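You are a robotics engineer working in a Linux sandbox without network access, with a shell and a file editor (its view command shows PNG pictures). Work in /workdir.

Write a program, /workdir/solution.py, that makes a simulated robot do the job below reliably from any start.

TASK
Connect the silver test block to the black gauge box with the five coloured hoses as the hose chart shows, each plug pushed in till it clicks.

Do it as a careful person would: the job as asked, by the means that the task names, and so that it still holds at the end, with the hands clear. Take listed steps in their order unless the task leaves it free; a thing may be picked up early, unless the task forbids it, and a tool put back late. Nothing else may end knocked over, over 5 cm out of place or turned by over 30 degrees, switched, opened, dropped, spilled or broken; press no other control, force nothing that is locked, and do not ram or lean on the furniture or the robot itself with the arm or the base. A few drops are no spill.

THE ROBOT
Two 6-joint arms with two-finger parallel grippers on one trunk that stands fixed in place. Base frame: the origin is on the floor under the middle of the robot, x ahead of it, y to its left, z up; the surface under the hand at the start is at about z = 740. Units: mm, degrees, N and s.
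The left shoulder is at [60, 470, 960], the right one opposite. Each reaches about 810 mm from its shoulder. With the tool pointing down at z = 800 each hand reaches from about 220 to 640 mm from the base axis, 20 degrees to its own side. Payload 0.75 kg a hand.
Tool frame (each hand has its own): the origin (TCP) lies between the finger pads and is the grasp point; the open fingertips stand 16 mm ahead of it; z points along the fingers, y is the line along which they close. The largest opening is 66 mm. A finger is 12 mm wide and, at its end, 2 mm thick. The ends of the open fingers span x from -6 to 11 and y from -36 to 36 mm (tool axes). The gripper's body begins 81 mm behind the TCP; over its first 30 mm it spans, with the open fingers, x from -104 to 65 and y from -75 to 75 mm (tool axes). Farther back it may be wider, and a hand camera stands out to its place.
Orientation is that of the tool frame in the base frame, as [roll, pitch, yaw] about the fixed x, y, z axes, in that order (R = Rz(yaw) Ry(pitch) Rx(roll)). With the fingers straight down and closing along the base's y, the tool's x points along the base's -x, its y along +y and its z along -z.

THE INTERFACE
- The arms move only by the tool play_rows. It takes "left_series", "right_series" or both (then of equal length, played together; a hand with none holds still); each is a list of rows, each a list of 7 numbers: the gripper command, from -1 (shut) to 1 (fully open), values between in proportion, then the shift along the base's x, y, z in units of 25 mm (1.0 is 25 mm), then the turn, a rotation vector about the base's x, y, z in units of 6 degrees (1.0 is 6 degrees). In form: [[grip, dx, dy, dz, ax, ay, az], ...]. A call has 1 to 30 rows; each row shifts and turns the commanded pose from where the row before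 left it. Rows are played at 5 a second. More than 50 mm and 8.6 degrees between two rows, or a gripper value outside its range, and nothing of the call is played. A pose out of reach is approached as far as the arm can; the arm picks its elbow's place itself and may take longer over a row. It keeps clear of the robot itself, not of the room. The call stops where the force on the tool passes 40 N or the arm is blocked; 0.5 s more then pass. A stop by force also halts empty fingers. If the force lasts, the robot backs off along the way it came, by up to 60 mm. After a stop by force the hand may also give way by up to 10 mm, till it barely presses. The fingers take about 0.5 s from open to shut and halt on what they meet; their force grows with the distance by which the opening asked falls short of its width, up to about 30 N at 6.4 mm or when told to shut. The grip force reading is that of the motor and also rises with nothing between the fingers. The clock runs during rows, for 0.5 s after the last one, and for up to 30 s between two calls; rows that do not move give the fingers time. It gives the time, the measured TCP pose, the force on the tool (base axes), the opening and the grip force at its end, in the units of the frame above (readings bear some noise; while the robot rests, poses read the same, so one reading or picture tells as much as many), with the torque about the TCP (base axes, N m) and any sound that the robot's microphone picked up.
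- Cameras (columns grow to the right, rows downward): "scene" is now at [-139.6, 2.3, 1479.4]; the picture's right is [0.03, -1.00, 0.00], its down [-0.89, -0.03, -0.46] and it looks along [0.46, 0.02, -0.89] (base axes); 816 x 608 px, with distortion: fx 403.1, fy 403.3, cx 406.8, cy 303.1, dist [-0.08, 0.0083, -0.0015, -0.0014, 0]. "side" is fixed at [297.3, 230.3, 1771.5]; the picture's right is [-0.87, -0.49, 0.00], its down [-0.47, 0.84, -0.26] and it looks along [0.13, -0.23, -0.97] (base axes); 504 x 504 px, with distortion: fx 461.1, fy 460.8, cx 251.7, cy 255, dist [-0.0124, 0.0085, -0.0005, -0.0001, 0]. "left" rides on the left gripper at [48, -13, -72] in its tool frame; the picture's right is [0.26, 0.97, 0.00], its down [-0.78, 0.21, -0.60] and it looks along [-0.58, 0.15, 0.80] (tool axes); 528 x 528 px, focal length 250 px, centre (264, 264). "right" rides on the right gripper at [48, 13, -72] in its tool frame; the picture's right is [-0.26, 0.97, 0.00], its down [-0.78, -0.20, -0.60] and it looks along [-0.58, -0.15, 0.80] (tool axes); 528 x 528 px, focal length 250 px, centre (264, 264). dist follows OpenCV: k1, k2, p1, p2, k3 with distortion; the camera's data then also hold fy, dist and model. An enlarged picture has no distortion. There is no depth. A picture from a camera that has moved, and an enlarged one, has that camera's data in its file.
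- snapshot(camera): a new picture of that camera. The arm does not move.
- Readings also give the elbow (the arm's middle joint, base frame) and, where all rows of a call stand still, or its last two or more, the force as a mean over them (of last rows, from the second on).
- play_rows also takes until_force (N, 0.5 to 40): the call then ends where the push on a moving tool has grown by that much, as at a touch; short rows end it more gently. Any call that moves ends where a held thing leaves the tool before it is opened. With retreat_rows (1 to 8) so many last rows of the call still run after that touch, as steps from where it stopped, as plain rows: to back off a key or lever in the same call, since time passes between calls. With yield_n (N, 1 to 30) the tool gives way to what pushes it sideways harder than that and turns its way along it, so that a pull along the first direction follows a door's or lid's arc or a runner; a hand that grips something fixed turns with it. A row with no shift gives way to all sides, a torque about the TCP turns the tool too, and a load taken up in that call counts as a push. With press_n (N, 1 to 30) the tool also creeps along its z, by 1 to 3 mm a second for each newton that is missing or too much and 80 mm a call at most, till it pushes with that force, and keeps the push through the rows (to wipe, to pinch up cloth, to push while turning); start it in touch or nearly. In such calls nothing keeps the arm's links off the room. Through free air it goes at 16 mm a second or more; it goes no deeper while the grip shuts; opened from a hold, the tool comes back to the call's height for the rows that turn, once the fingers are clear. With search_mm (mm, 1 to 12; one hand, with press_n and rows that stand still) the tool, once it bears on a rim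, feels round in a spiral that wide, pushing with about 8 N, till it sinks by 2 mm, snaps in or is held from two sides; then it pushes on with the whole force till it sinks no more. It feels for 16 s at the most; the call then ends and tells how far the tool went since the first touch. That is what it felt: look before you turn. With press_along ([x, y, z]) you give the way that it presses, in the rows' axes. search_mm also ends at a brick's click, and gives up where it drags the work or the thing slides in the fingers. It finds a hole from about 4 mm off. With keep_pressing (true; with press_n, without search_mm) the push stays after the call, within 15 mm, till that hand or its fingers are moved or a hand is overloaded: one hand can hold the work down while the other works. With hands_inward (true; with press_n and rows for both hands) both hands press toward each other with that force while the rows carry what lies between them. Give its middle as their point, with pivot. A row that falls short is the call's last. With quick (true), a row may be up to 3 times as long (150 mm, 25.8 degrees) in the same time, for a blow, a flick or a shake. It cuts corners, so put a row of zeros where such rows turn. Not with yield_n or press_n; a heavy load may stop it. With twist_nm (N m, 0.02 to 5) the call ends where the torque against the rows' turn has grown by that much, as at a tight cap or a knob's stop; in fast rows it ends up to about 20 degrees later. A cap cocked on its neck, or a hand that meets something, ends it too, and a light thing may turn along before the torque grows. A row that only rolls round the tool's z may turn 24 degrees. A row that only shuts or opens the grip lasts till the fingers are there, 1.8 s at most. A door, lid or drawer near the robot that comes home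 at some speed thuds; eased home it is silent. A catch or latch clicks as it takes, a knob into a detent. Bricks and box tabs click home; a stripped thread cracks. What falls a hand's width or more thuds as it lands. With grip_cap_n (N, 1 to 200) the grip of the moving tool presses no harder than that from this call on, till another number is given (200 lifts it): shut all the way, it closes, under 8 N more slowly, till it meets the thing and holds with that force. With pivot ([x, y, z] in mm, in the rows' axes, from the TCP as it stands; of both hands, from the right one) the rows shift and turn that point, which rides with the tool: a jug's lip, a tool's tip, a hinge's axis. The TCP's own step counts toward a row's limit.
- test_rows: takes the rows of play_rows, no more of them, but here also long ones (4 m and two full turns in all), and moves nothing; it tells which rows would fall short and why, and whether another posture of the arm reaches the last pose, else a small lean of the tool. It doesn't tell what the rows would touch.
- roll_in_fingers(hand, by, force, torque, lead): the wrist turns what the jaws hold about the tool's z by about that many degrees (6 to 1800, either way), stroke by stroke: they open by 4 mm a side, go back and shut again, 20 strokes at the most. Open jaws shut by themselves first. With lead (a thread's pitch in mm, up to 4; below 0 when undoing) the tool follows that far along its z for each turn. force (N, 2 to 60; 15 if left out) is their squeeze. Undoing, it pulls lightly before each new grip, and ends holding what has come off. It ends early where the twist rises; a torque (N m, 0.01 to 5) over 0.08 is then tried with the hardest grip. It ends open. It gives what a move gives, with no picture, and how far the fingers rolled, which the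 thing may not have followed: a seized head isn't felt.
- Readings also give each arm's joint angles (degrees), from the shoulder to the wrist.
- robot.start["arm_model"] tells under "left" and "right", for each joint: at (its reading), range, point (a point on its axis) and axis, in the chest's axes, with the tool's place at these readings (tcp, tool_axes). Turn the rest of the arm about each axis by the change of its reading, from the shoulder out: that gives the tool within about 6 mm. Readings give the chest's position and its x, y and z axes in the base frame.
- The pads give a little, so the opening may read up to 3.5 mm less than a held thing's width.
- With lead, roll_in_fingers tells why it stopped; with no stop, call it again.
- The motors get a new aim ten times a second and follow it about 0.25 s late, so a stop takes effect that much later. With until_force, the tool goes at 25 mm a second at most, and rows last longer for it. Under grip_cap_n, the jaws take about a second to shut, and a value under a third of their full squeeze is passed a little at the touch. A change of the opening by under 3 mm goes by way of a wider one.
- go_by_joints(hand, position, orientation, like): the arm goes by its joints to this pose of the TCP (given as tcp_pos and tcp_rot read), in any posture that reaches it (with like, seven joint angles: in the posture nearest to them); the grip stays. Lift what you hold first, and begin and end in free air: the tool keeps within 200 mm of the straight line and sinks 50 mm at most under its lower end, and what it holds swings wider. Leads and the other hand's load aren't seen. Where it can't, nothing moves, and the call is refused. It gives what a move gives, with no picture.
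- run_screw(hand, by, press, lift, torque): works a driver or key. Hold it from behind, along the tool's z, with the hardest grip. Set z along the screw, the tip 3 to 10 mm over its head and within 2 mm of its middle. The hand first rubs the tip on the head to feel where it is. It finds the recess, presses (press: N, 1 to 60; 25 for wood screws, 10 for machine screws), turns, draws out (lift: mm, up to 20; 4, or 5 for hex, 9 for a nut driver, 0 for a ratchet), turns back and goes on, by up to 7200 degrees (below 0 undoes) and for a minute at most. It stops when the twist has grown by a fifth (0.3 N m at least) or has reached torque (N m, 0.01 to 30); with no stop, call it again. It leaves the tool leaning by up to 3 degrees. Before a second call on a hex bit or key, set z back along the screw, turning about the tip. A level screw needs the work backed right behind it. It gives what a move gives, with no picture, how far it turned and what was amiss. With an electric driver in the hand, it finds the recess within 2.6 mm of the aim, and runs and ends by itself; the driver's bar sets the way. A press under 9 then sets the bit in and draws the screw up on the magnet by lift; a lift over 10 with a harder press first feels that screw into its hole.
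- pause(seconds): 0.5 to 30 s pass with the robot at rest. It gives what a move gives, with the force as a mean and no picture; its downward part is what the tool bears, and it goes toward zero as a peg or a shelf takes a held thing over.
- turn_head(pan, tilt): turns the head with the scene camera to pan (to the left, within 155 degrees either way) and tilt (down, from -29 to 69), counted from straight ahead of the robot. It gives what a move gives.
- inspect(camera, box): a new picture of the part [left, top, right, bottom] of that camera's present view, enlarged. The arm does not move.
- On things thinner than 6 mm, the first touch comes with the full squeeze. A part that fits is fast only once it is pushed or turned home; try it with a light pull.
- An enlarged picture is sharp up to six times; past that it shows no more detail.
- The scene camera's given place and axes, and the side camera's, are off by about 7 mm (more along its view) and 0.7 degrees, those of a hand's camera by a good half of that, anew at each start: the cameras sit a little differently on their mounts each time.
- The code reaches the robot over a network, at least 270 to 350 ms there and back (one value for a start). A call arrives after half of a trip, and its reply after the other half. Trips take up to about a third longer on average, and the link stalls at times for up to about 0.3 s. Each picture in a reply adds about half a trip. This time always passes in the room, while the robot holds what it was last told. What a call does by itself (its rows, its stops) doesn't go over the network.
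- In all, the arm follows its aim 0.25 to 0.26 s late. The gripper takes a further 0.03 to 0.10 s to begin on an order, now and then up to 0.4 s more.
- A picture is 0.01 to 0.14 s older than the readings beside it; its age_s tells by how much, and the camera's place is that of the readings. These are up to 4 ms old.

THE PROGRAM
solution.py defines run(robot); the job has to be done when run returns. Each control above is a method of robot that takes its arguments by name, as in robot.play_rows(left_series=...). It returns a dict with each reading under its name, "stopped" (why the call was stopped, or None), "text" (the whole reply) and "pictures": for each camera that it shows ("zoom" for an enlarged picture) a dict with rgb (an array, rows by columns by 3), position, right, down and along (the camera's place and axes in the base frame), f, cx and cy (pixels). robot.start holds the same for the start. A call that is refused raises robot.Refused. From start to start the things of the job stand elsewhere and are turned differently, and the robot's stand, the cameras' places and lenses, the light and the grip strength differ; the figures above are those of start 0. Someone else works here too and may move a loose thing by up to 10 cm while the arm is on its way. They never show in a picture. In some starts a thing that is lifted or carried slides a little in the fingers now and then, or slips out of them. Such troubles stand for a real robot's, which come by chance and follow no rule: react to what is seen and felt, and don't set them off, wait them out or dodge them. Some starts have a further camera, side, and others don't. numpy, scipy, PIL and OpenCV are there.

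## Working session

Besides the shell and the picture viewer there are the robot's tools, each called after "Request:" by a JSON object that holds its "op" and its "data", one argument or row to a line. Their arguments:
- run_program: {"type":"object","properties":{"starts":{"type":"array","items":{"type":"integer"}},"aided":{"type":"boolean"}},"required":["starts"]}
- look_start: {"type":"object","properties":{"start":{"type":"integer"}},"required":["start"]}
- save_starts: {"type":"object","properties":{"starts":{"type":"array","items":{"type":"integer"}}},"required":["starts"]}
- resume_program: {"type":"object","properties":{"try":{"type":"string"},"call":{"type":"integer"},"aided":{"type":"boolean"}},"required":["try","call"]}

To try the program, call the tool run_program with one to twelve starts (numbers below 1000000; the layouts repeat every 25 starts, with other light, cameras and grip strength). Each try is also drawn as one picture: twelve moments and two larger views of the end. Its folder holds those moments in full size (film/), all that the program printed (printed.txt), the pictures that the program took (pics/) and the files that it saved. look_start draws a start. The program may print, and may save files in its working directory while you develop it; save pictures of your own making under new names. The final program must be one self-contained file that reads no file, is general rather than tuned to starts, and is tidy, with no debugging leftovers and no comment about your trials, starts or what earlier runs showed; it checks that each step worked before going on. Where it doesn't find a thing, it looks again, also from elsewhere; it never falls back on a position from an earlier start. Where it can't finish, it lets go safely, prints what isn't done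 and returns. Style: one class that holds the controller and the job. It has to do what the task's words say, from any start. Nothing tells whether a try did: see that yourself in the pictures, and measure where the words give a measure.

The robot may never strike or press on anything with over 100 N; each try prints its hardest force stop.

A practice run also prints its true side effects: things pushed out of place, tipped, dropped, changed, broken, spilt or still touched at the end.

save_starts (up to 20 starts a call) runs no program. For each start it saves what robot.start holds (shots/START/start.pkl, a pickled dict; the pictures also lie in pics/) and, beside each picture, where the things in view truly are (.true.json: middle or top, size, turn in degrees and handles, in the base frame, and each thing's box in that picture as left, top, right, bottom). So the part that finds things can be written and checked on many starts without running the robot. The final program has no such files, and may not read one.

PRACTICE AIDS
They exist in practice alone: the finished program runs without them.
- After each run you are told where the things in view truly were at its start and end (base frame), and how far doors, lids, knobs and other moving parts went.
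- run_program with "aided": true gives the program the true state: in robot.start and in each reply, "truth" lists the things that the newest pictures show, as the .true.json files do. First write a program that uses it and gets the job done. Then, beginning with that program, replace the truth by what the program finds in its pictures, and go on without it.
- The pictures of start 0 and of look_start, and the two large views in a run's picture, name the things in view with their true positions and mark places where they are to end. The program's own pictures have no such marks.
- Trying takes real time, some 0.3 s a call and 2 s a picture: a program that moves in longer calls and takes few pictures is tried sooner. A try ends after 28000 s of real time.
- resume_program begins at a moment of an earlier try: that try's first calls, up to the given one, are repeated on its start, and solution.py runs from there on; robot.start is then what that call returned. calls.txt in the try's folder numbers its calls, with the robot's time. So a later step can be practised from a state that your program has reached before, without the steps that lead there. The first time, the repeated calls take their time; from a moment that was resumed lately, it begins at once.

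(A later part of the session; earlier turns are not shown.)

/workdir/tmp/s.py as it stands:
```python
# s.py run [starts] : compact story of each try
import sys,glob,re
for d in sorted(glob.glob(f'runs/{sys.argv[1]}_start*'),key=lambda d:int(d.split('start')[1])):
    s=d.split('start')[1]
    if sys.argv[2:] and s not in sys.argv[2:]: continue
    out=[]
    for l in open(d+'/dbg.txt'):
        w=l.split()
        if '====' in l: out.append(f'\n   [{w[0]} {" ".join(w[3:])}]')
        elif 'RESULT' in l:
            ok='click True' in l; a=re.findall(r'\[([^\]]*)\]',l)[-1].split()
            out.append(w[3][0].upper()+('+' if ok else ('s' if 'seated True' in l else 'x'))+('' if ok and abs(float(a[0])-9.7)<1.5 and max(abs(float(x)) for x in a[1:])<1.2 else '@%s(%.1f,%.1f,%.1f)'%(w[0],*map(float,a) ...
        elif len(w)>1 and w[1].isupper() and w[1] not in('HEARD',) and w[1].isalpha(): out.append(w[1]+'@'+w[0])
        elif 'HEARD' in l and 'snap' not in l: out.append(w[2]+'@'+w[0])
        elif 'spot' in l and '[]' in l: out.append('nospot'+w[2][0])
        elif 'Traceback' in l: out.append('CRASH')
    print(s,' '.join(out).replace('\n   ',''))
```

Request:
{"op": "run_program", "data": {
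  "starts": [51,52,80,56,82,86,38,65,68,70,72,48],
  "aided": true
}}

```text
start 51: the program ran to its end; ended at 643 s after 407 calls; force stops 0; side effects: none; picture: runs/042_start51/film.png
truly, at the start (base frame, mm): blue test hose middle [451.0, -59.0, 744.0]; blue test plug middle [507.0, 206.0, 748.0], turned -179.0 degrees; blue test plug middle [425.0, -326.0, 747.0], turned 10.0 degrees; green test hose middle [304.0, -88.0, 743.0]; green test plug middle [289.0, 185.0, 749.0], turned 174.0 degrees; green test plug middle [319.0, -362.0, 749.0], turned 4.0 degrees; red test hose middle [385.0, -81.0, 743.0]; red test plug middle [379.0, 193.0, 749.0], turned 5.0 degrees; red test plug middle [391.0, -355.0, 749.0], turned 2.0 degrees; yellow test hose middle [463.0, -45.0, 743.0]; yellow test plug middle [462.0, 229.0, 749.0], turned -179.0 degrees; yellow test plug middle [462.0, -319.0, 749.0], turned 1.0 degrees; white test hose middle [360.0, -14.0, 743.0]; white test plug middle [366.0, 260.0, 749.0], turned 153.0 degrees; white test plug middle [353.0, -288.0, 749.0], turned 0.0 degrees; silver test block middle [612.0, 133.0, 773.0], turned -78.0 degrees
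truly, at the end (base frame, mm): blue test hose middle [434.0, 65.0, 757.0]; blue test plug middle [540.0, 220.0, 776.0], turned 101.0 degrees; blue test plug middle [583.0, -84.0, 776.0], turned 78.0 degrees; green test hose middle [432.0, -3.0, 761.0]; green test plug middle [550.0, 171.0, 776.0], turned 162.0 degrees; green test plug middle [549.0, -188.0, 776.0], turned 83.0 degrees; red test hose middle [429.0, 0.0, 754.0]; red test plug middle [560.0, 122.0, 776.0], turned -73.0 degrees; red test plug middle [566.0, -136.0, 776.0], turned -109.0 degrees; yellow test hose middle [430.0, -100.0, 757.0]; yellow test plug middle [570.0, 73.0, 776.0], turned -77.0 degrees; yellow test plug middle [517.0, -293.0, 776.0], turned -132.0 degrees; white test hose middle [425.0, -91.0, 758.0]; white test plug middle [580.0, 24.0, 776.0], turned -79.0 degrees; white test plug middle [533.0, -241.0, 776.0], turned -108.0 degrees; red check valve middle [360.0, -484.0, 755.0], turned 170.0 degrees
All five hoses are connected.

start 52: the program ran to its end; ended at 616 s after 410 calls; force stops 0; side effects: none; picture: runs/042_start52/film.png
truly, at the start (base frame, mm): blue test hose middle [363.0, 66.0, 743.0]; blue test plug middle [364.0, 340.0, 749.0], turned 1.0 degrees; blue test plug middle [363.0, -208.0, 749.0], turned 2.0 degrees; green test hose middle [225.0, 77.0, 743.0]; green test plug middle [218.0, 351.0, 749.0], turned 175.0 degrees; green test plug middle [232.0, -197.0, 749.0], turned 2.0 degrees; red test hose middle [302.0, -36.0, 744.0]; red test plug middle [335.0, 236.0, 748.0], turned 178.0 degrees; red test plug middle [263.0, -307.0, 747.0], turned -8.0 degrees; yellow test hose middle [411.0, 94.0, 743.0]; yellow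 test plug middle [427.0, 368.0, 749.0], turned -3.0 degrees; yellow test plug middle [394.0, -179.0, 749.0], turned 2.0 degrees; white test hose middle [296.0, 50.0, 743.0]; white test plug middle [305.0, 320.0, 749.0], turned -14.0 degrees; white test plug middle [290.0, -219.0, 749.0], turned -13.0 degrees; silver test block middle [554.0, 237.0, 773.0], turned -92.0 degrees
truly, at the end (base frame, mm): blue test hose middle [362.0, 205.0, 758.0]; blue test plug middle [503.0, 339.0, 776.0], turned 87.0 degrees; blue test plug middle [477.0, 45.0, 776.0], turned -103.0 degrees; green test hose middle [365.0, 124.0, 763.0]; green test plug middle [503.0, 289.0, 776.0], turned 95.0 degrees; green test plug middle [459.0, -63.0, 775.0], turned -170.0 degrees; red test hose middle [353.0, 133.0, 754.0]; red test plug middle [501.0, 239.0, 776.0], turned 87.0 degrees; red test plug middle [468.0, -9.0, 776.0], turned 85.0 degrees; yellow test hose middle [359.0, 22.0, 755.0]; yellow test plug middle [499.0, 189.0, 776.0], turned 38.0 degrees; yellow test plug middle [441.0, -172.0, 776.0], turned -110.0 degrees; white test hose middle [343.0, 29.0, 756.0]; white test plug middle [498.0, 139.0, 776.0], turned 72.0 degrees; white test plug middle [450.0, -118.0, 776.0], turned 114.0 degrees; blue check valve middle [310.0, -441.0, 755.0], turned 130.0 degrees
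All five hoses are connected.

start 80: the program ran to its end; ended at 562 s after 372 calls; force stops 0; side effects: none; picture: runs/042_start80/film.png
truly, at the start (base frame, mm): blue test hose middle [421.0, 80.0, 743.0]; blue test plug middle [421.0, 354.0, 749.0], turned 1.0 degrees; blue test plug middle [421.0, -195.0, 749.0], turned 2.0 degrees; green test hose middle [289.0, 41.0, 743.0]; green test plug middle [287.0, 315.0, 749.0], turned 171.0 degrees; green test plug middle [290.0, -233.0, 749.0], turned 1.0 degrees; red test hose middle [385.0, 62.0, 743.0]; red test plug middle [387.0, 336.0, 749.0], turned 4.0 degrees; red test plug middle [382.0, -212.0, 749.0], turned 0.0 degrees; yellow test hose middle [463.0, 56.0, 743.0]; yellow test plug middle [463.0, 330.0, 749.0], turned 1.0 degrees; yellow test plug middle [463.0, -219.0, 749.0], turned 3.0 degrees; white test hose middle [331.0, 68.0, 743.0]; white test plug middle [319.0, 342.0, 749.0], turned 173.0 degrees; white test plug middle [344.0, -205.0, 749.0], turned 4.0 degrees; silver test block middle [576.0, 241.0, 773.0], turned -68.0 degrees
truly, at the end (base frame, mm): blue test hose middle [380.0, 144.0, 755.0]; blue test plug middle [491.0, 315.0, 776.0], turned -53.0 degrees; blue test plug middle [520.0, 25.0, 776.0], turned -79.0 degrees; green test hose middle [412.0, 67.0, 762.0]; green test plug middle [509.0, 268.0, 776.0], turned -159.0 degrees; green test plug middle [542.0, -83.0, 776.0], turned -74.0 degrees; red test hose middle [399.0, 74.0, 754.0]; red test plug middle [527.0, 222.0, 776.0], turned 26.0 degrees; red test plug middle [531.0, -29.0, 776.0], turned -81.0 degrees; yellow test hose middle [446.0, -30.0, 755.0]; yellow test plug middle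 [545.0, 175.0, 776.0], turned 88.0 degrees; yellow test plug middle [566.0, -190.0, 776.0], turned 177.0 degrees; white test hose middle [430.0, -21.0, 758.0]; white test plug middle [564.0, 129.0, 776.0], turned -65.0 degrees; white test plug middle [555.0, -137.0, 776.0], turned 142.0 degrees; blue check valve middle [360.0, -441.0, 755.0], turned 130.0 degrees
All five hoses are connected.

start 56: the program ran to its end; ended at 571 s after 386 calls; force stops 0; side effects: none; picture: runs/042_start56/film.png
truly, at the start (base frame, mm): blue test hose middle [363.0, 112.0, 743.0]; blue test plug middle [364.0, 386.0, 749.0], turned 1.0 degrees; blue test plug middle [363.0, -162.0, 749.0], turned 2.0 degrees; green test hose middle [231.0, 119.0, 743.0]; green test plug middle [232.0, 393.0, 749.0], turned 170.0 degrees; green test plug middle [230.0, -155.0, 749.0], turned 1.0 degrees; red test hose middle [329.0, 105.0, 743.0]; red test plug middle [329.0, 380.0, 749.0], turned 2.0 degrees; red test plug middle [329.0, -169.0, 749.0], turned 1.0 degrees; yellow test hose middle [486.0, 49.0, 743.0]; yellow test plug middle [506.0, 323.0, 749.0], turned -3.0 degrees; yellow test plug middle [466.0, -224.0, 749.0], turned 2.0 degrees; white test hose middle [284.0, 117.0, 743.0]; white test plug middle [290.0, 391.0, 749.0], turned 169.0 degrees; white test plug middle [278.0, -157.0, 749.0], turned 0.0 degrees; black gauge box middle [553.0, -34.0, 776.0], turned -95.0 degrees
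truly, at the end (base frame, mm): blue test hose middle [392.0, 242.0, 756.0]; blue test plug middle [531.0, 385.0, 776.0], turned 88.0 degrees; blue test plug middle [504.0, 80.0, 776.0], turned -97.0 degrees; green test hose middle [402.0, 160.0, 762.0]; green test plug middle [531.0, 336.0, 775.0], turned 62.0 degrees; green test plug middle [496.0, -29.0, 776.0], turned -94.0 degrees; red test hose middle [383.0, 168.0, 754.0]; red test plug middle [529.0, 285.0, 776.0], turned 79.0 degrees; red test plug middle [500.0, 25.0, 776.0], turned -96.0 degrees; yellow test hose middle [401.0, 55.0, 755.0]; yellow test plug middle [529.0, 235.0, 776.0], turned 30.0 degrees; yellow test plug middle [487.0, -139.0, 776.0], turned 88.0 degrees; white test hose middle [380.0, 64.0, 756.0]; white test plug middle [528.0, 185.0, 776.0], turned 8.0 degrees; white test plug middle [492.0, -84.0, 776.0], turned -124.0 degrees; blue check valve middle [310.0, -391.0, 755.0], turned 130.0 degrees
All five hoses are connected.

start 82: the program ran to its end; ended at 847 s after 529 calls; force stops 0; side effects: none; picture: runs/042_start82/film.png
truly, at the start (base frame, mm): blue test hose middle [467.0, 29.0, 745.0]; blue test plug middle [418.0, 297.0, 747.0], turned 4.0 degrees; blue test plug middle [493.0, -238.0, 748.0], turned 172.0 degrees; green test hose middle [313.0, -75.0, 743.0]; green test plug middle [313.0, 198.0, 749.0], turned -179.0 degrees; green test plug middle [313.0, -349.0, 749.0], turned -1.0 degrees; red test hose middle [391.0, -6.0, 743.0]; red test plug middle [377.0, 268.0, 749.0], turned 7.0 degrees; red test plug middle [404.0, -280.0, 749.0], turned 4.0 degrees; yellow test hose middle [490.0, -46.0, 746.0]; yellow test plug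 middle [478.0, 225.0, 748.0], turned 179.0 degrees; yellow test plug middle [506.0, -318.0, 747.0], turned -3.0 degrees; white test hose middle [310.0, -31.0, 745.0]; white test plug middle [266.0, 237.0, 747.0], turned 0.0 degrees; white test plug middle [362.0, -298.0, 748.0], turned -178.0 degrees; black gauge box middle [615.0, -127.0, 776.0], turned -89.0 degrees
truly, at the end (base frame, mm): blue test hose middle [420.0, 116.0, 756.0]; blue test plug middle [540.0, 274.0, 776.0], turned -79.0 degrees; blue test plug middle [554.0, -19.0, 776.0], turned -90.0 degrees; green test hose middle [438.0, 41.0, 759.0]; green test plug middle [548.0, 225.0, 776.0], turned -80.0 degrees; green test plug middle [558.0, -129.0, 776.0], turned -110.0 degrees; red test hose middle [421.0, 43.0, 761.0]; red test plug middle [555.0, 176.0, 776.0], turned 95.0 degrees; red test plug middle [556.0, -74.0, 776.0], turned 91.0 degrees; yellow test hose middle [452.0, -62.0, 753.0]; yellow test plug middle [564.0, 126.0, 776.0], turned 99.0 degrees; yellow test plug middle [560.0, -239.0, 776.0], turned 92.0 degrees; white test hose middle [432.0, -59.0, 758.0]; white test plug middle [572.0, 77.0, 776.0], turned -81.0 degrees; white test plug middle [559.0, -184.0, 776.0], turned -89.0 degrees; blue check valve middle [360.0, -491.0, 755.0], turned 130.0 degrees
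All five hoses are connected.

start 86: the program ran to its end; ended at 797 s after 461 calls; force stops 0; side effects: th white hose a on the floor; picture: runs/042_start86/film.png
truly, at the start (base frame, mm): blue test hose middle [351.0, 34.0, 745.0]; blue test plug middle [401.0, 302.0, 747.0], turned -2.0 degrees; blue test plug middle [283.0, -232.0, 748.0], turned 167.0 degrees; green test hose middle [268.0, 135.0, 743.0]; green test plug middle [263.0, 409.0, 749.0], turned 155.0 degrees; green test plug middle [273.0, -139.0, 749.0], turned 2.0 degrees; red test hose middle [399.0, 142.0, 745.0]; red test plug middle [416.0, 415.0, 747.0], turned -3.0 degrees; red test plug middle [382.0, -131.0, 748.0], turned -180.0 degrees; yellow test hose middle [449.0, 49.0, 743.0]; yellow test plug middle [485.0, 321.0, 749.0], turned -7.0 degrees; yellow test plug middle [413.0, -223.0, 749.0], turned -2.0 degrees; white test hose middle [329.0, 116.0, 744.0]; white test plug middle [346.0, 390.0, 749.0], turned -1.0 degrees; white test plug middle [311.0, -157.0, 749.0], turned -74.0 degrees; black gauge box middle [564.0, -31.0, 776.0], turned -100.0 degrees
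truly, at the end (base frame, mm): blue test hose middle [407.0, 248.0, 758.0]; blue test plug middle [541.0, 390.0, 776.0], turned -96.0 degrees; blue test plug middle [526.0, 87.0, 776.0], turned -100.0 degrees; green test hose middle [152.0, -89.0, 53.0]; green test plug middle [222.0, -80.0, 54.0], turned -9.0 degrees; green test plug middle [135.0, 138.0, 53.0], turned 14.0 degrees; red test hose middle [392.0, 184.0, 755.0]; red test plug middle [526.0, 291.0, 776.0], turned 87.0 degrees; red test plug middle [517.0, 33.0, 776.0], turned -100.0 degrees; yellow test hose middle [398.0, 71.0, 754.0]; yellow test plug middle [518.0, 242.0, 776.0], turned 36.0 degrees; yellow test plug middle [490.0, -130.0, 776.0], turned 110.0 degrees; white test hose middle [143.0, 15.0, 131.0]; white test plug middle [260.0, 74.0, 18.0], turned 176.0 degrees; white test plug middle [167.0, -79.0, 66.0], turned -150.0 degrees; blue check valve middle [360.0, -277.0, 755.0], turned 90.0 degrees
Not connected: green hose at the test block, green hose at the gauge box, white hose at the test block, white hose at the gauge box

start 38: the program ran to its end; ended at 577 s after 404 calls; force stops 0; side effects: none; picture: runs/042_start38/film.png
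truly, at the start (base frame, mm): blue test hose middle [368.0, 28.0, 743.0]; blue test plug middle [370.0, 302.0, 749.0], turned 0.0 degrees; blue test plug middle [367.0, -246.0, 749.0], turned 2.0 degrees; green test hose middle [243.0, 19.0, 743.0]; green test plug middle [242.0, 293.0, 749.0], turned 171.0 degrees; green test plug middle [245.0, -255.0, 749.0], turned 1.0 degrees; red test hose middle [314.0, -34.0, 743.0]; red test plug middle [305.0, 240.0, 749.0], turned 6.0 degrees; red test plug middle [324.0, -307.0, 749.0], turned 3.0 degrees; yellow test hose middle [425.0, 18.0, 743.0]; yellow test plug middle [432.0, 292.0, 749.0], turned -1.0 degrees; yellow test plug middle [417.0, -256.0, 749.0], turned 4.0 degrees; white test hose middle [293.0, 48.0, 743.0]; white test plug middle [281.0, 321.0, 749.0], turned 155.0 degrees; white test plug middle [304.0, -226.0, 749.0], turned 3.0 degrees; silver test block middle [523.0, 179.0, 773.0], turned -80.0 degrees
truly, at the end (base frame, mm): blue test hose middle [346.0, 112.0, 759.0]; blue test plug middle [454.0, 269.0, 776.0], turned 88.0 degrees; blue test plug middle [492.0, -39.0, 776.0], turned 80.0 degrees; green test hose middle [350.0, 38.0, 761.0]; green test plug middle [463.0, 220.0, 776.0], turned -77.0 degrees; green test plug middle [468.0, -146.0, 776.0], turned 127.0 degrees; red test hose middle [342.0, 41.0, 754.0]; red test plug middle [471.0, 170.0, 776.0], turned 3.0 degrees; red test plug middle [480.0, -93.0, 776.0], turned 111.0 degrees; yellow test hose middle [350.0, -53.0, 758.0]; yellow test plug middle [480.0, 121.0, 776.0], turned 98.0 degrees; yellow test plug middle [444.0, -253.0, 776.0], turned 94.0 degrees; white test hose middle [340.0, -53.0, 755.0]; white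 test plug middle [489.0, 72.0, 776.0], turned -79.0 degrees; white test plug middle [455.0, -200.0, 776.0], turned -104.0 degrees; blue check valve middle [310.0, -491.0, 755.0], turned 130.0 degrees
All five hoses are connected.

start 65: the program ran to its end; ended at 637 s after 435 calls; force stops 0; side effects: none; picture: runs/042_start65/film.png
truly, at the start (base frame, mm): blue test hose middle [374.0, -4.0, 743.0]; blue test plug middle [380.0, 270.0, 749.0], turned 0.0 degrees; blue test plug middle [368.0, -278.0, 749.0], turned 1.0 degrees; green test hose middle [231.0, -68.0, 743.0]; green test plug middle [227.0, 206.0, 749.0], turned 171.0 degrees; green test plug middle [234.0, -342.0, 749.0], turned 2.0 degrees; red test hose middle [338.0, -49.0, 743.0]; red test plug middle [343.0, 225.0, 749.0], turned 4.0 degrees; red test plug middle [333.0, -323.0, 749.0], turned 0.0 degrees; yellow test hose middle [408.0, -83.0, 743.0]; yellow test plug middle [412.0, 191.0, 749.0], turned 0.0 degrees; yellow test plug middle [405.0, -357.0, 749.0], turned 5.0 degrees; white test hose middle [282.0, -107.0, 743.0]; white test plug middle [293.0, 167.0, 749.0], turned 168.0 degrees; white test plug middle [270.0, -381.0, 749.0], turned -2.0 degrees; silver test block middle [482.0, 120.0, 773.0], turned -87.0 degrees
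truly, at the end (base frame, mm): blue test hose middle [319.0, 65.0, 759.0]; blue test plug middle [425.0, 217.0, 776.0], turned 69.0 degrees; blue test plug middle [470.0, -72.0, 776.0], turned -167.0 degrees; green test hose middle [326.0, -8.0, 762.0]; green test plug middle [428.0, 168.0, 776.0], turned -83.0 degrees; green test plug middle [460.0, -181.0, 776.0], turned 49.0 degrees; red test hose middle [313.0, -9.0, 755.0]; red test plug middle [430.0, 118.0, 776.0], turned 35.0 degrees; red test plug middle [465.0, -126.0, 776.0], turned 100.0 degrees; yellow test hose middle [327.0, -107.0, 758.0]; yellow test plug middle [433.0, 67.0, 776.0], turned 95.0 degrees; yellow test plug middle [449.0, -290.0, 776.0], turned 84.0 degrees; white test hose middle [315.0, -124.0, 754.0]; white test plug middle [435.0, 18.0, 776.0], turned -77.0 degrees; white test plug middle [454.0, -236.0, 776.0], turned 157.0 degrees; red check valve middle [310.0, -484.0, 755.0], turned 170.0 degrees
All five hoses are connected.

start 68: the program ran to its end; ended at 745 s after 466 calls; force stops 0; side effects: none; picture: runs/042_start68/film.png
truly, at the start (base frame, mm): blue test hose middle [420.0, -67.0, 743.0]; blue test plug middle [425.0, 207.0, 749.0], turned 0.0 degrees; blue test plug middle [415.0, -341.0, 749.0], turned 1.0 degrees; green test hose middle [282.0, -202.0, 744.0]; green test plug middle [280.0, 72.0, 747.0], turned -179.0 degrees; green test plug middle [292.0, -472.0, 748.0], turned 15.0 degrees; red test hose middle [376.0, -136.0, 743.0]; red test plug middle [392.0, 138.0, 749.0], turned 2.0 degrees; red test plug middle [361.0, -410.0, 749.0], turned -3.0 degrees; yellow test hose middle [485.0, -81.0, 743.0]; yellow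 test plug middle [497.0, 193.0, 749.0], turned -2.0 degrees; yellow test plug middle [473.0, -355.0, 749.0], turned 3.0 degrees; white test hose middle [315.0, -144.0, 746.0]; white test plug middle [343.0, 127.0, 747.0], turned -1.0 degrees; white test plug middle [264.0, -412.0, 751.0], turned 169.0 degrees; black gauge box middle [589.0, -225.0, 776.0], turned -100.0 degrees
truly, at the end (base frame, mm): blue test hose middle [447.0, 58.0, 758.0]; blue test plug middle [595.0, 185.0, 776.0], turned -95.0 degrees; blue test plug middle [552.0, -106.0, 776.0], turned -99.0 degrees; green test hose middle [447.0, -23.0, 760.0]; green test plug middle [593.0, 135.0, 776.0], turned 88.0 degrees; green test plug middle [532.0, -214.0, 776.0], turned 78.0 degrees; red test hose middle [440.0, -41.0, 760.0]; red test plug middle [589.0, 85.0, 776.0], turned 85.0 degrees; red test plug middle [543.0, -160.0, 776.0], turned 80.0 degrees; yellow test hose middle [438.0, -127.0, 755.0]; yellow test plug middle [586.0, 35.0, 776.0], turned -90.0 degrees; yellow test plug middle [513.0, -322.0, 776.0], turned 85.0 degrees; white test hose middle [423.0, -116.0, 756.0]; white test plug middle [583.0, -15.0, 776.0], turned -93.0 degrees; white test plug middle [523.0, -268.0, 776.0], turned 102.0 degrees; blue check valve middle [360.0, -477.0, 755.0], turned 90.0 degrees
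All five hoses are connected.

start 70: the program ran to its end; ended at 542 s after 364 calls; force stops 0; side effects: none; picture: runs/042_start70/film.png
truly, at the start (base frame, mm): blue test hose middle [415.0, 59.0, 743.0]; blue test plug middle [421.0, 333.0, 749.0], turned 0.0 degrees; blue test plug middle [410.0, -215.0, 749.0], turned 1.0 degrees; green test hose middle [296.0, 5.0, 743.0]; green test plug middle [281.0, 279.0, 749.0], turned 174.0 degrees; green test plug middle [312.0, -268.0, 749.0], turned 4.0 degrees; red test hose middle [373.0, 94.0, 743.0]; red test plug middle [378.0, 368.0, 749.0], turned 4.0 degrees; red test plug middle [368.0, -180.0, 749.0], turned 0.0 degrees; yellow test hose middle [476.0, 9.0, 743.0]; yellow test plug middle [466.0, 283.0, 749.0], turned 3.0 degrees; yellow test plug middle [486.0, -265.0, 749.0], turned 8.0 degrees; white test hose middle [322.0, 79.0, 743.0]; white test plug middle [327.0, 353.0, 749.0], turned 170.0 degrees; white test plug middle [317.0, -195.0, 749.0], turned 0.0 degrees; silver test block middle [556.0, 229.0, 773.0], turned -96.0 degrees
truly, at the end (base frame, mm): blue test hose middle [421.0, 182.0, 759.0]; blue test plug middle [515.0, 334.0, 776.0], turned 81.0 degrees; blue test plug middle [575.0, 30.0, 776.0], turned -92.0 degrees; green test hose middle [434.0, 99.0, 764.0]; green test plug middle [509.0, 284.0, 776.0], turned 84.0 degrees; green test plug middle [572.0, -80.0, 776.0], turned 88.0 degrees; red test hose middle [409.0, 100.0, 754.0]; red test plug middle [503.0, 234.0, 776.0], turned 63.0 degrees; red test plug middle [573.0, -25.0, 775.0], turned -94.0 degrees; yellow test hose middle [430.0, -8.0, 754.0]; yellow test plug middle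 [497.0, 184.0, 776.0], turned -35.0 degrees; yellow test plug middle [569.0, -189.0, 776.0], turned 129.0 degrees; white test hose middle [404.0, -4.0, 757.0]; white test plug middle [493.0, 135.0, 776.0], turned -63.0 degrees; white test plug middle [570.0, -135.0, 776.0], turned -90.0 degrees; blue check valve middle [360.0, -441.0, 755.0], turned 130.0 degrees
All five hoses are connected.

start 72: the program ran to its end; ended at 837 s after 533 calls; force stops 0; side effects: none; picture: runs/042_start72/film.png
truly, at the start (base frame, mm): blue test hose middle [367.0, 42.0, 747.0]; blue test plug middle [374.0, 313.0, 747.0], turned 172.0 degrees; blue test plug middle [404.0, -227.0, 748.0], turned 9.0 degrees; green test hose middle [237.0, -115.0, 743.0]; green test plug middle [244.0, 159.0, 749.0], turned 169.0 degrees; green test plug middle [230.0, -389.0, 749.0], turned -1.0 degrees; red test hose middle [389.0, 13.0, 746.0]; red test plug middle [329.0, 277.0, 747.0], turned 3.0 degrees; red test plug middle [457.0, -250.0, 748.0], turned -173.0 degrees; yellow test hose middle [380.0, -16.0, 745.0]; yellow test plug middle [385.0, 258.0, 747.0], turned 0.0 degrees; yellow test plug middle [383.0, -290.0, 748.0], turned -176.0 degrees; white test hose middle [262.0, -5.0, 743.0]; white test plug middle [274.0, 268.0, 749.0], turned 168.0 degrees; white test plug middle [250.0, -279.0, 749.0], turned -2.0 degrees; silver test block middle [567.0, 175.0, 773.0], turned -103.0 degrees
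truly, at the end (base frame, mm): blue test hose middle [400.0, 136.0, 755.0]; blue test plug middle [537.0, 283.0, 776.0], turned 79.0 degrees; blue test plug middle [502.0, -29.0, 776.0], turned 90.0 degrees; green test hose middle [411.0, 58.0, 766.0]; green test plug middle [526.0, 234.0, 776.0], turned 77.0 degrees; green test plug middle [502.0, -139.0, 776.0], turned 91.0 degrees; red test hose middle [383.0, 69.0, 755.0]; red test plug middle [515.0, 186.0, 776.0], turned -102.0 degrees; red test plug middle [502.0, -84.0, 776.0], turned -91.0 degrees; yellow test hose middle [402.0, -52.0, 758.0]; yellow test plug middle [504.0, 137.0, 776.0], turned -99.0 degrees; yellow test plug middle [501.0, -248.0, 776.0], turned -94.0 degrees; white test hose middle [371.0, -44.0, 756.0]; white test plug middle [493.0, 88.0, 776.0], turned 25.0 degrees; white test plug middle [502.0, -194.0, 776.0], turned 102.0 degrees; red check valve middle [310.0, -434.0, 755.0], turned 170.0 degrees
All five hoses are connected.

start 48: the program ran to its end; ended at 603 s after 398 calls; force stops 0; side effects: none; picture: runs/042_start48/film.png
truly, at the start (base frame, mm): blue test hose middle [423.0, -66.0, 743.0]; blue test plug middle [425.0, 208.0, 749.0], turned 0.0 degrees; blue test plug middle [422.0, -340.0, 749.0], turned 2.0 degrees; green test hose middle [336.0, -162.0, 743.0]; green test plug middle [356.0, 111.0, 749.0], turned 166.0 degrees; green test plug middle [316.0, -435.0, 749.0], turned -3.0 degrees; red test hose middle [384.0, -75.0, 743.0]; red test plug middle [386.0, 199.0, 749.0], turned 5.0 degrees; red test plug middle [382.0, -349.0, 749.0], turned 0.0 degrees; yellow test hose middle [483.0, -93.0, 743.0]; yellow test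 plug middle [492.0, 181.0, 749.0], turned -1.0 degrees; yellow test plug middle [475.0, -367.0, 749.0], turned 4.0 degrees; white test hose middle [273.0, -118.0, 743.0]; white test plug middle [270.0, 156.0, 749.0], turned 171.0 degrees; white test plug middle [277.0, -392.0, 749.0], turned 2.0 degrees; silver test block middle [572.0, 70.0, 773.0], turned -84.0 degrees
truly, at the end (base frame, mm): blue test hose middle [399.0, 24.0, 758.0]; blue test plug middle [510.0, 164.0, 776.0], turned 6.0 degrees; blue test plug middle [549.0, -120.0, 776.0], turned -103.0 degrees; green test hose middle [398.0, -53.0, 759.0]; green test plug middle [515.0, 114.0, 776.0], turned 62.0 degrees; green test plug middle [522.0, -227.0, 776.0], turned 126.0 degrees; red test hose middle [392.0, -50.0, 754.0]; red test plug middle [520.0, 65.0, 776.0], turned -79.0 degrees; red test plug middle [536.0, -174.0, 776.0], turned 144.0 degrees; yellow test hose middle [393.0, -147.0, 756.0]; yellow test plug middle [525.0, 15.0, 776.0], turned -81.0 degrees; yellow test plug middle [497.0, -334.0, 776.0], turned 81.0 degrees; white test hose middle [385.0, -150.0, 758.0]; white test plug middle [530.0, -35.0, 776.0], turned -85.0 degrees; white test plug middle [509.0, -280.0, 775.0], turned 79.0 degrees; blue check valve middle [360.0, -477.0, 755.0], turned 90.0 degrees
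All five hoses are connected.
```

```bash
cd /workdir && python3 tmp/s.py 042 86 | cut -c1-1500; cat tmp/sv.py; cat tmp/w.sh; cat tmp/tr.py
```

```text
86 UNTWIST@44.2 LAY@44.2 [58.4 yellow] L+@131.6(11.5,0.7,0.1) R+@163.8(11.5,-0.0,0.1) [171.8 white] CROWDED@181.9 BADHOLD@209.1 MISSED@212.8 [220.8 blue] R+@289.4(12.3,0.5,-1.7) L+ [328.6 red] CROWDED@338.8 R+@417.7(11.4,-0.5,-0.2) L+@449.0(11.2,0.4,0.4) PEEK@465.4 [465.4 white] FETCH@465.4 LAY@501.3 thud,@508.6 PEEK@530.4 [530.4 white] FETCH@530.4 LAY@565.1 PEEK@594.1 [594.1 white] FETCH@594.1 LAY@630.2 PEEK@659.4 [659.4 white] FETCH@659.4 LAY@696.2 PEEK@727.8 [727.8 white] FETCH@727.8 LAY@765.6 thud,@781.9 thud@783.9 PEEK@795.9
# sv.py cols width run:t ... : survey top views (x up, y left) at the surveys nearest those times
exec(open('tmp/k.py').read())
import json
def surveys(run):
    am,log=pickle.load(open(f'runs/{run}/log.pkl','rb'))
    Z=sorted(glob.glob(f'runs/{run}/pics/*_zoom.png'),key=lambda p:int(p.split('/')[-1].split('_')[0]))
    out=[];k=0;t=0
    for n,kw,r in log:
        t=r.get('t',t)
        if n=='inspect':
            if kw['camera']=='scene':
                p=dict(r['pics']['zoom'],file=Z[k])
                if out and out[-1][0]==t: out[-1][1].append(p)
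                else: out.append((t,[p]))
            k+=1
    return out
def load(p): return dict(p,rgb=cv2.imread(p['file'])[:,:,::-1])
if __name__=='__main__':
    ims=[]
    for a in sys.argv[3:]:
        run,ts=a.split(':'); S=surveys(run)
        for t in ts.split(','):
            tt,P=min(S,key=lambda s:abs(s[0]-float(t))); V=[make_view(load(p),0) for p in P]
            for v in V: v.tones=v.rgb
            im=top_view(V,LYING_Z)[::-1,::-1,::-1]; im=np.clip(255*(im/255)**0.8,0,255).astype('uint8')
            w=int(sys.argv[2]); im=cv2.resize(im,(w,w*MAP_SIZE[0]//MAP_SIZE[1]),interpolation=cv2.INTER_AREA); cv2.putText(im,f'{run} {tt}',(3,14),0,0.5,(255,0,255)); ims.append(im)
    grid(ims,int(sys.argv[1]))
#!/bin/bash
# w.sh run_start t0 t1 [exclude-regex]
awk -v a=$2 -v b=$3 '$1=="->"{if(p)printf " %s", $2; next} {p=($1>=a && $1<=b)} p{printf "\n%s",$0}' runs/$1/dbg.txt | grep -v "${4:- move \| glide \|  at }" | sed 's/np.float32//g; s/array//g; s/  */ /g' | cut -c1-${5:-170}
# tr.py run_start colour t0 t1 : truth of a hose's plugs whenever it changed, with tcp
import sys,pickle,numpy as np
np.set_printoptions(precision=0,suppress=True,linewidth=200)
am,log=pickle.load(open(f'runs/{sys.argv[1]}/log.pkl','rb')); last=None;t=0
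for i,(n,kw,r) in enumerate(log):
    t=r.get('t',t)
    if not float(sys.argv[3])<=t<=float(sys.argv[4]) or 'truth' not in r: continue
    T=r['truth']; T=T if isinstance(T,list) else T.get('things',T)
    P=[np.array(x.get('centre')) for x in T if x['name'].startswith(sys.argv[2]) and 'plug' in x['name']]
    s=' '.join(map(str,P))
    if s!=last and P: print(i+1,t,n,s,'L',np.array(r.get('left_tcp_pos',[0])),'R',np.array(r.get('right_tcp_pos',[0])))
    last=s
```

View /workdir/runs/042_start86/film.png

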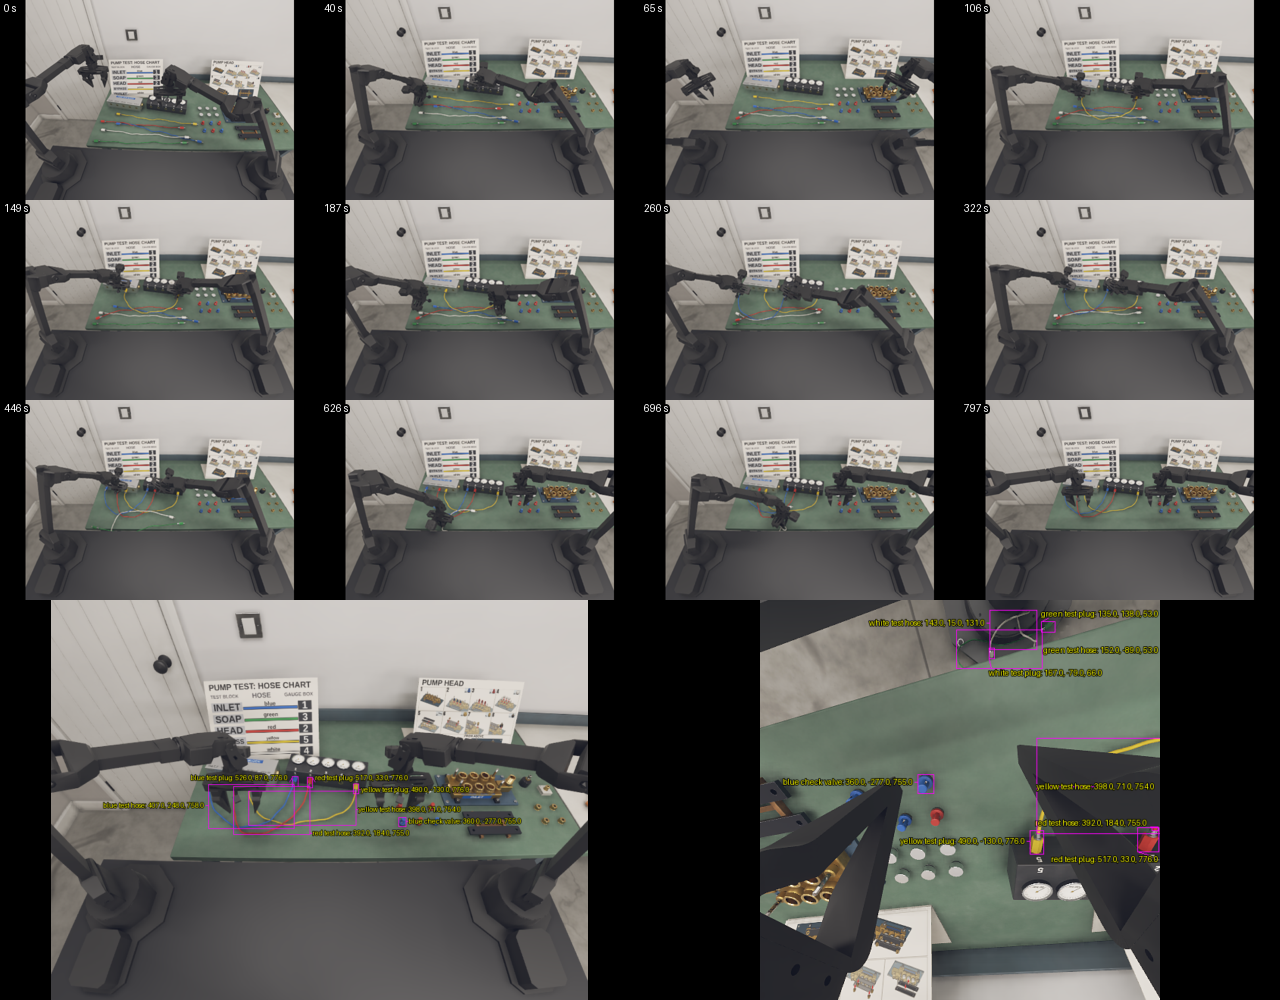

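```bash
cd /workdir && python3 tmp/sv.py 2 760 042_start86:10,58,171,220,328,465,530,594 && tmp/w.sh 042_start86 0 480 ' move \| glide \|  at \|slide\|press\|socket\|lined\|grasp\|lying\|box\|row\|HEARD' 200
```

```text
 3.2 mount left [-0.54 -3.55 -2.44] 0.92 [-0.13 -0.23 4.85] o001
 3.2 mount right [ 0.45 -1.39 1.14] 0.91 [-0.16 -0.19 4.9 ] o002
 20.4 offset left [5.79 2.35 1.46]
 20.4 offset right [ 2.21 2.01 -0.8 ]
 20.4 hose blue 583 ['red', 'white'] [('right', ([ 282., -231.]), -100.0, (1.4), []), ('left', ([397., 296.]), 90.0, (1.38), ['red'])]
 20.4 hose green 591 [] [('right', ([ 274., -138.]), -90.0, (1.4), []), ('left', ([264., 404.]), 95.0, (1.32), [])]
 20.4 hose red 576 ['blue'] [('right', ([ 381., -132.]), -90.0, (1.4), []), ('left', ([414., 410.]), 95.0, (1.34), [])]
 20.4 hose yellow 557 [] [('left', ([484., 317.]), 80.0, (1.35), []), ('right', ([ 413., -224.]), -95.0, (1.17), [])]
 20.4 hose white 589 [] [('left', ([348., 386.]), 90.0, (1.38), []), ('right', ([ 313., -159.]), -95.0, (1.34), ['blue'])]
 20.4 twist blue red right [398.4 218. ] [392.4 178. ] [ 4.69 -0.84] 463.84 [ 394.21 -231.91 748.5 ] -90.53 8.54
 20.4 twist red blue left [390. 182.] [397.6 226. ] [-4.82 0.95] 229.26 [306.73 388.2 748.5 ] 111.99 98.50
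 29.4 spot left [(([-2.79, 0.65]), 90.0, (1.34), (1.0))]
 44.2 held left [ 0.78 0.35 11.62] pitch 21.19 yaw -0.63 q 0.74 gap 15.90 o007
 44.2 UNTWIST red left
 44.2 LAY left [306.73 388.2 748.5 ] 111.99
 58.4 hose blue 582 ['white'] [('right', ([ 283., -231.]), -100.0, (1.4), []), ('left', ([398., 299.]), 85.0, (1.36), [])]
 58.4 hose green 587 [] [('right', ([ 274., -138.]), -90.0, (1.4), []), ('left', ([264., 403.]), 95.0, (1.33), [])]
 58.4 hose red 576 ['blue'] [('right', ([ 379., -133.]), -95.0, (1.4), []), ('left', ([306., 394.]), 115.0, (1.4), [])]
 58.4 hose yellow 557 [] [('left', ([484., 317.]), 80.0, (1.35), []), ('right', ([ 413., -222.]), -95.0, (1.15), [])]
 58.4 hose white 588 ['red'] [('right', ([ 313., -159.]), -95.0, (1.34), ['blue']), ('left', ([348., 386.]), 85.0, (1.28), [])]
 58.4 order ('yellow', 'white', 'blue', 'red', 'green') [np.float64(-0.3), np.float64(-0.2), np.float64(3.3), np.float64(-0.5), np.float64(5.0), np.float64(9.1), np.float64(-0.2), np.float64(0.5), np.
 58.4 ==== connect yellow
 69.2 spot left [(([-2.79, -1.35]), 85.0, (1.33), (1.0))]
 69.2 spot right [(([-4.21, -4.01]), -95.0, (1.35), (1.0))]
 91.2 held left [ 1.31 0.4 10.88] pitch 21.92 yaw 0.64 q 0.81 gap 13.80 o017
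 91.2 held right [ 2.92 -0.58 9.15] pitch 21.67 yaw -0.09 q 0.80 gap 13.80 o018
106.1 held left [ 1.31 0.39 10.85] pitch 21.86 yaw 0.89 q 0.81 gap 13.80 o019
108.7 held left [ 1.33 0.39 10.82] pitch 21.89 yaw 0.85 q 0.81 gap 13.80 o021
112.3 held left [ 1.32 0.39 10.85] pitch 21.87 yaw 0.80 q 0.80 gap 13.80 o023
131.6 RESULT yellow left lean [22. 4.] stuck 7.40 seated True click True [11.48 0.68 0.06]
138.0 held right [ 2.96 -0.58 9.09] pitch 21.58 yaw 0.02 q 0.89 gap 13.80 o025
140.8 held right [ 2.93 -0.59 9.13] pitch 21.57 yaw 0.04 q 0.89 gap 13.80 o027
144.6 held right [ 2.94 -0.59 9.13] pitch 21.58 yaw 0.06 q 0.87 gap 13.80 o029
163.8 RESULT yellow right lean [22. 0.] stuck 0.78 seated True click True [11.49 -0.03 0.13]
171.8 hose blue 587 ['yellow', 'white'] [('right', ([ 282., -231.]), -100.0, (1.4), []), ('left', ([396., 299.]), 85.0, (1.36), [])]
171.8 hose green 587 [] [('right', ([ 274., -138.]), -90.0, (1.39), []), ('left', ([264., 403.]), 95.0, (1.33), [])]
171.8 hose red 577 ['blue', 'yellow'] [('right', ([ 379., -133.]), -95.0, (1.4), []), ('left', ([306., 394.]), 115.0, (1.4), [])]
171.8 hose white 588 ['red'] [('right', ([ 313., -159.]), -95.0, (1.34), ['blue']), ('left', ([348., 386.]), 85.0, (1.29), [])]
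171.8 order ('white', 'blue', 'red', 'green') [np.float64(5.0), np.float64(9.1), np.float64(-0.2), np.float64(0.5), np.float64(-0.2), np.float64(-0.3)]
171.8 ==== connect white
181.9 spot right [(([-6.66, -2.5 ]), -95.0, (1.28), (1.0))]
181.9 CROWDED right 0 {0: np.float64(268.0), 12: np.float64(413.0), 24: np.float64(374.0)}
181.9 spot left [(([-1.98, 3.45]), 80.0, (1.25), (0.99))]
209.1 held right [-0.59 -0.56 12.28] pitch 2.56 yaw 0.69 q 0.63 gap 13.80 o039
209.1 BADHOLD right
209.1 held left [-0.84 0.44 11.28] pitch 22.78 yaw 0.38 q 0.68 gap 14.00 o040
212.8 MISSED ['right']
220.8 hose blue 581 ['yellow', 'white'] [('right', ([ 280., -229.]), -105.0, (1.4), []), ('left', ([397., 300.]), 80.0, (1.36), [])]
220.8 hose green 587 [] [('right', ([ 274., -138.]), -90.0, (1.39), []), ('left', ([264., 403.]), 95.0, (1.34), [])]
220.8 hose red 567 ['blue', 'yellow'] [('right', ([ 369., -133.]), -95.0, (1.4), []), ('left', ([292., 391.]), 105.0, (1.39), [])]
220.8 hose white 580 ['red'] [('left', ([347., 382.]), 90.0, (1.39), []), ('right', ([ 313., -160.]), -95.0, (1.37), ['blue'])]
220.8 order ('blue', 'red', 'green', 'white') [np.float64(0.2), np.float64(-0.2), np.float64(15.2), np.float64(-0.3), np.float64(-0.1), np.float64(0.2)]
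220.8 ==== connect blue
230.7 spot right [(([-1.66, -3.5 ]), -105.0, (1.33), (1.0))]
230.7 spot left [(([0.02, 1.45]), 75.0, (1.36), (1.0))]
249.2 held right [ 2.81 -0.62 10.68] pitch 24.35 yaw -1.03 q 0.75 gap 15.90 o049
249.2 held left [ 1.3 0.4 11.47] pitch 23.69 yaw 0.79 q 0.75 gap 15.90 o050
260.4 held right [ 2.85 -0.61 10.66] pitch 24.15 yaw -0.91 q 0.75 gap 15.90 o051
263.2 held right [ 2.87 -0.62 10.66] pitch 24.16 yaw -0.85 q 0.78 gap 15.90 o053
267.0 held right [ 2.87 -0.61 10.65] pitch 24.18 yaw -0.75 q 0.77 gap 15.90 o055
289.4 RESULT blue right lean [24. 38.] stuck -0.13 seated True click True [12.3 0.49 -1.66]
296.6 held left [ 1.27 0.4 11.45] pitch 23.68 yaw 0.64 q 0.74 gap 15.90 o057
299.5 held left [ 1.26 0.39 11.47] pitch 23.67 yaw 0.61 q 0.74 gap 15.90 o059
303.2 held left [ 1.27 0.39 11.46] pitch 23.66 yaw 0.57 q 0.73 gap 15.90 o061
320.1 RESULT blue left lean [22. 16.] stuck 7.23 seated True click True [10.92 0.62 -0.51]
328.6 hose green 587 [] [('right', ([ 274., -138.]), -90.0, (1.39), []), ('left', ([264., 403.]), 95.0, (1.33), [])]
328.6 hose red 555 ['blue', 'yellow'] [('right', ([ 386., -134.]), -90.0, (1.37), []), ('left', ([308., 392.]), 125.0, (1.35), [])]
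328.6 hose white 590 ['blue', 'red'] [('right', ([ 350., -128.]), -85.0, (1.37), []), ('left', ([325., 415.]), 95.0, (1.21), [])]
328.6 order ('red', 'green', 'white') [np.float64(-0.3), np.float64(-0.1), np.float64(0.2)]
328.6 ==== connect red
338.8 spot right [(([-3.36, -2.54]), -90.0, (1.24), (0.67))]
338.8 spot left [(([-0.27, 6.02]), 125.0, (1.26), (1.0))]
338.8 CROWDED left 24 {0: np.float64(163.0), 12: np.float64(96.0), 24: np.float64(27.0)}
371.5 held right [ 2.74 -0.63 10.92] pitch 24.04 yaw -0.56 q 0.85 gap 14.00 o073
371.5 held left [-1.23 0.47 12.9 ] pitch 22.68 yaw 0.96 q 0.81 gap 14.00 o074
391.9 held right [ 2.81 -0.6 10.81] pitch 23.86 yaw -0.67 q 0.83 gap 14.00 o075
394.4 held right [ 2.8 -0.61 10.84] pitch 23.85 yaw -0.62 q 0.84 gap 14.00 o077
398.3 held right [ 2.82 -0.6 10.82] pitch 23.89 yaw -0.56 q 0.83 gap 14.00 o079
417.7 RESULT red right lean [24. 30.] stuck 6.52 seated True click True [11.37 -0.5 -0.23]
424.1 held left [-1.22 0.4 12.72] pitch 20.78 yaw 0.48 q 0.79 gap 13.80 o081
426.9 held left [-1.25 0.42 12.76] pitch 20.77 yaw 0.46 q 0.77 gap 13.80 o083
430.7 held left [-1.24 0.41 12.78] pitch 20.80 yaw 0.43 q 0.73 gap 13.80 o085
449.0 RESULT red left lean [22. 8.] stuck 6.60 seated True click True [11.25 0.41 0.42]
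457.4 hose green 562 ['white'] [('right', ([ 269., -134.]), -90.0, (1.39), []), ('left', ([241., 397.]), 80.0, (1.37), [])]
457.4 hose white 493 ['blue'] [('right', ([317., -77.]), -110.0, (1.39), [])]
465.4 PEEK o087
465.4 hose white 477 ['blue'] [('right', ([316., -78.]), -110.0, (1.39), [])]
465.4 order ('white', 'green') [np.float64(1.2)]
465.4 ==== connect white
465.4 FETCH left white [244. 289.2] 81.78 22.00
```

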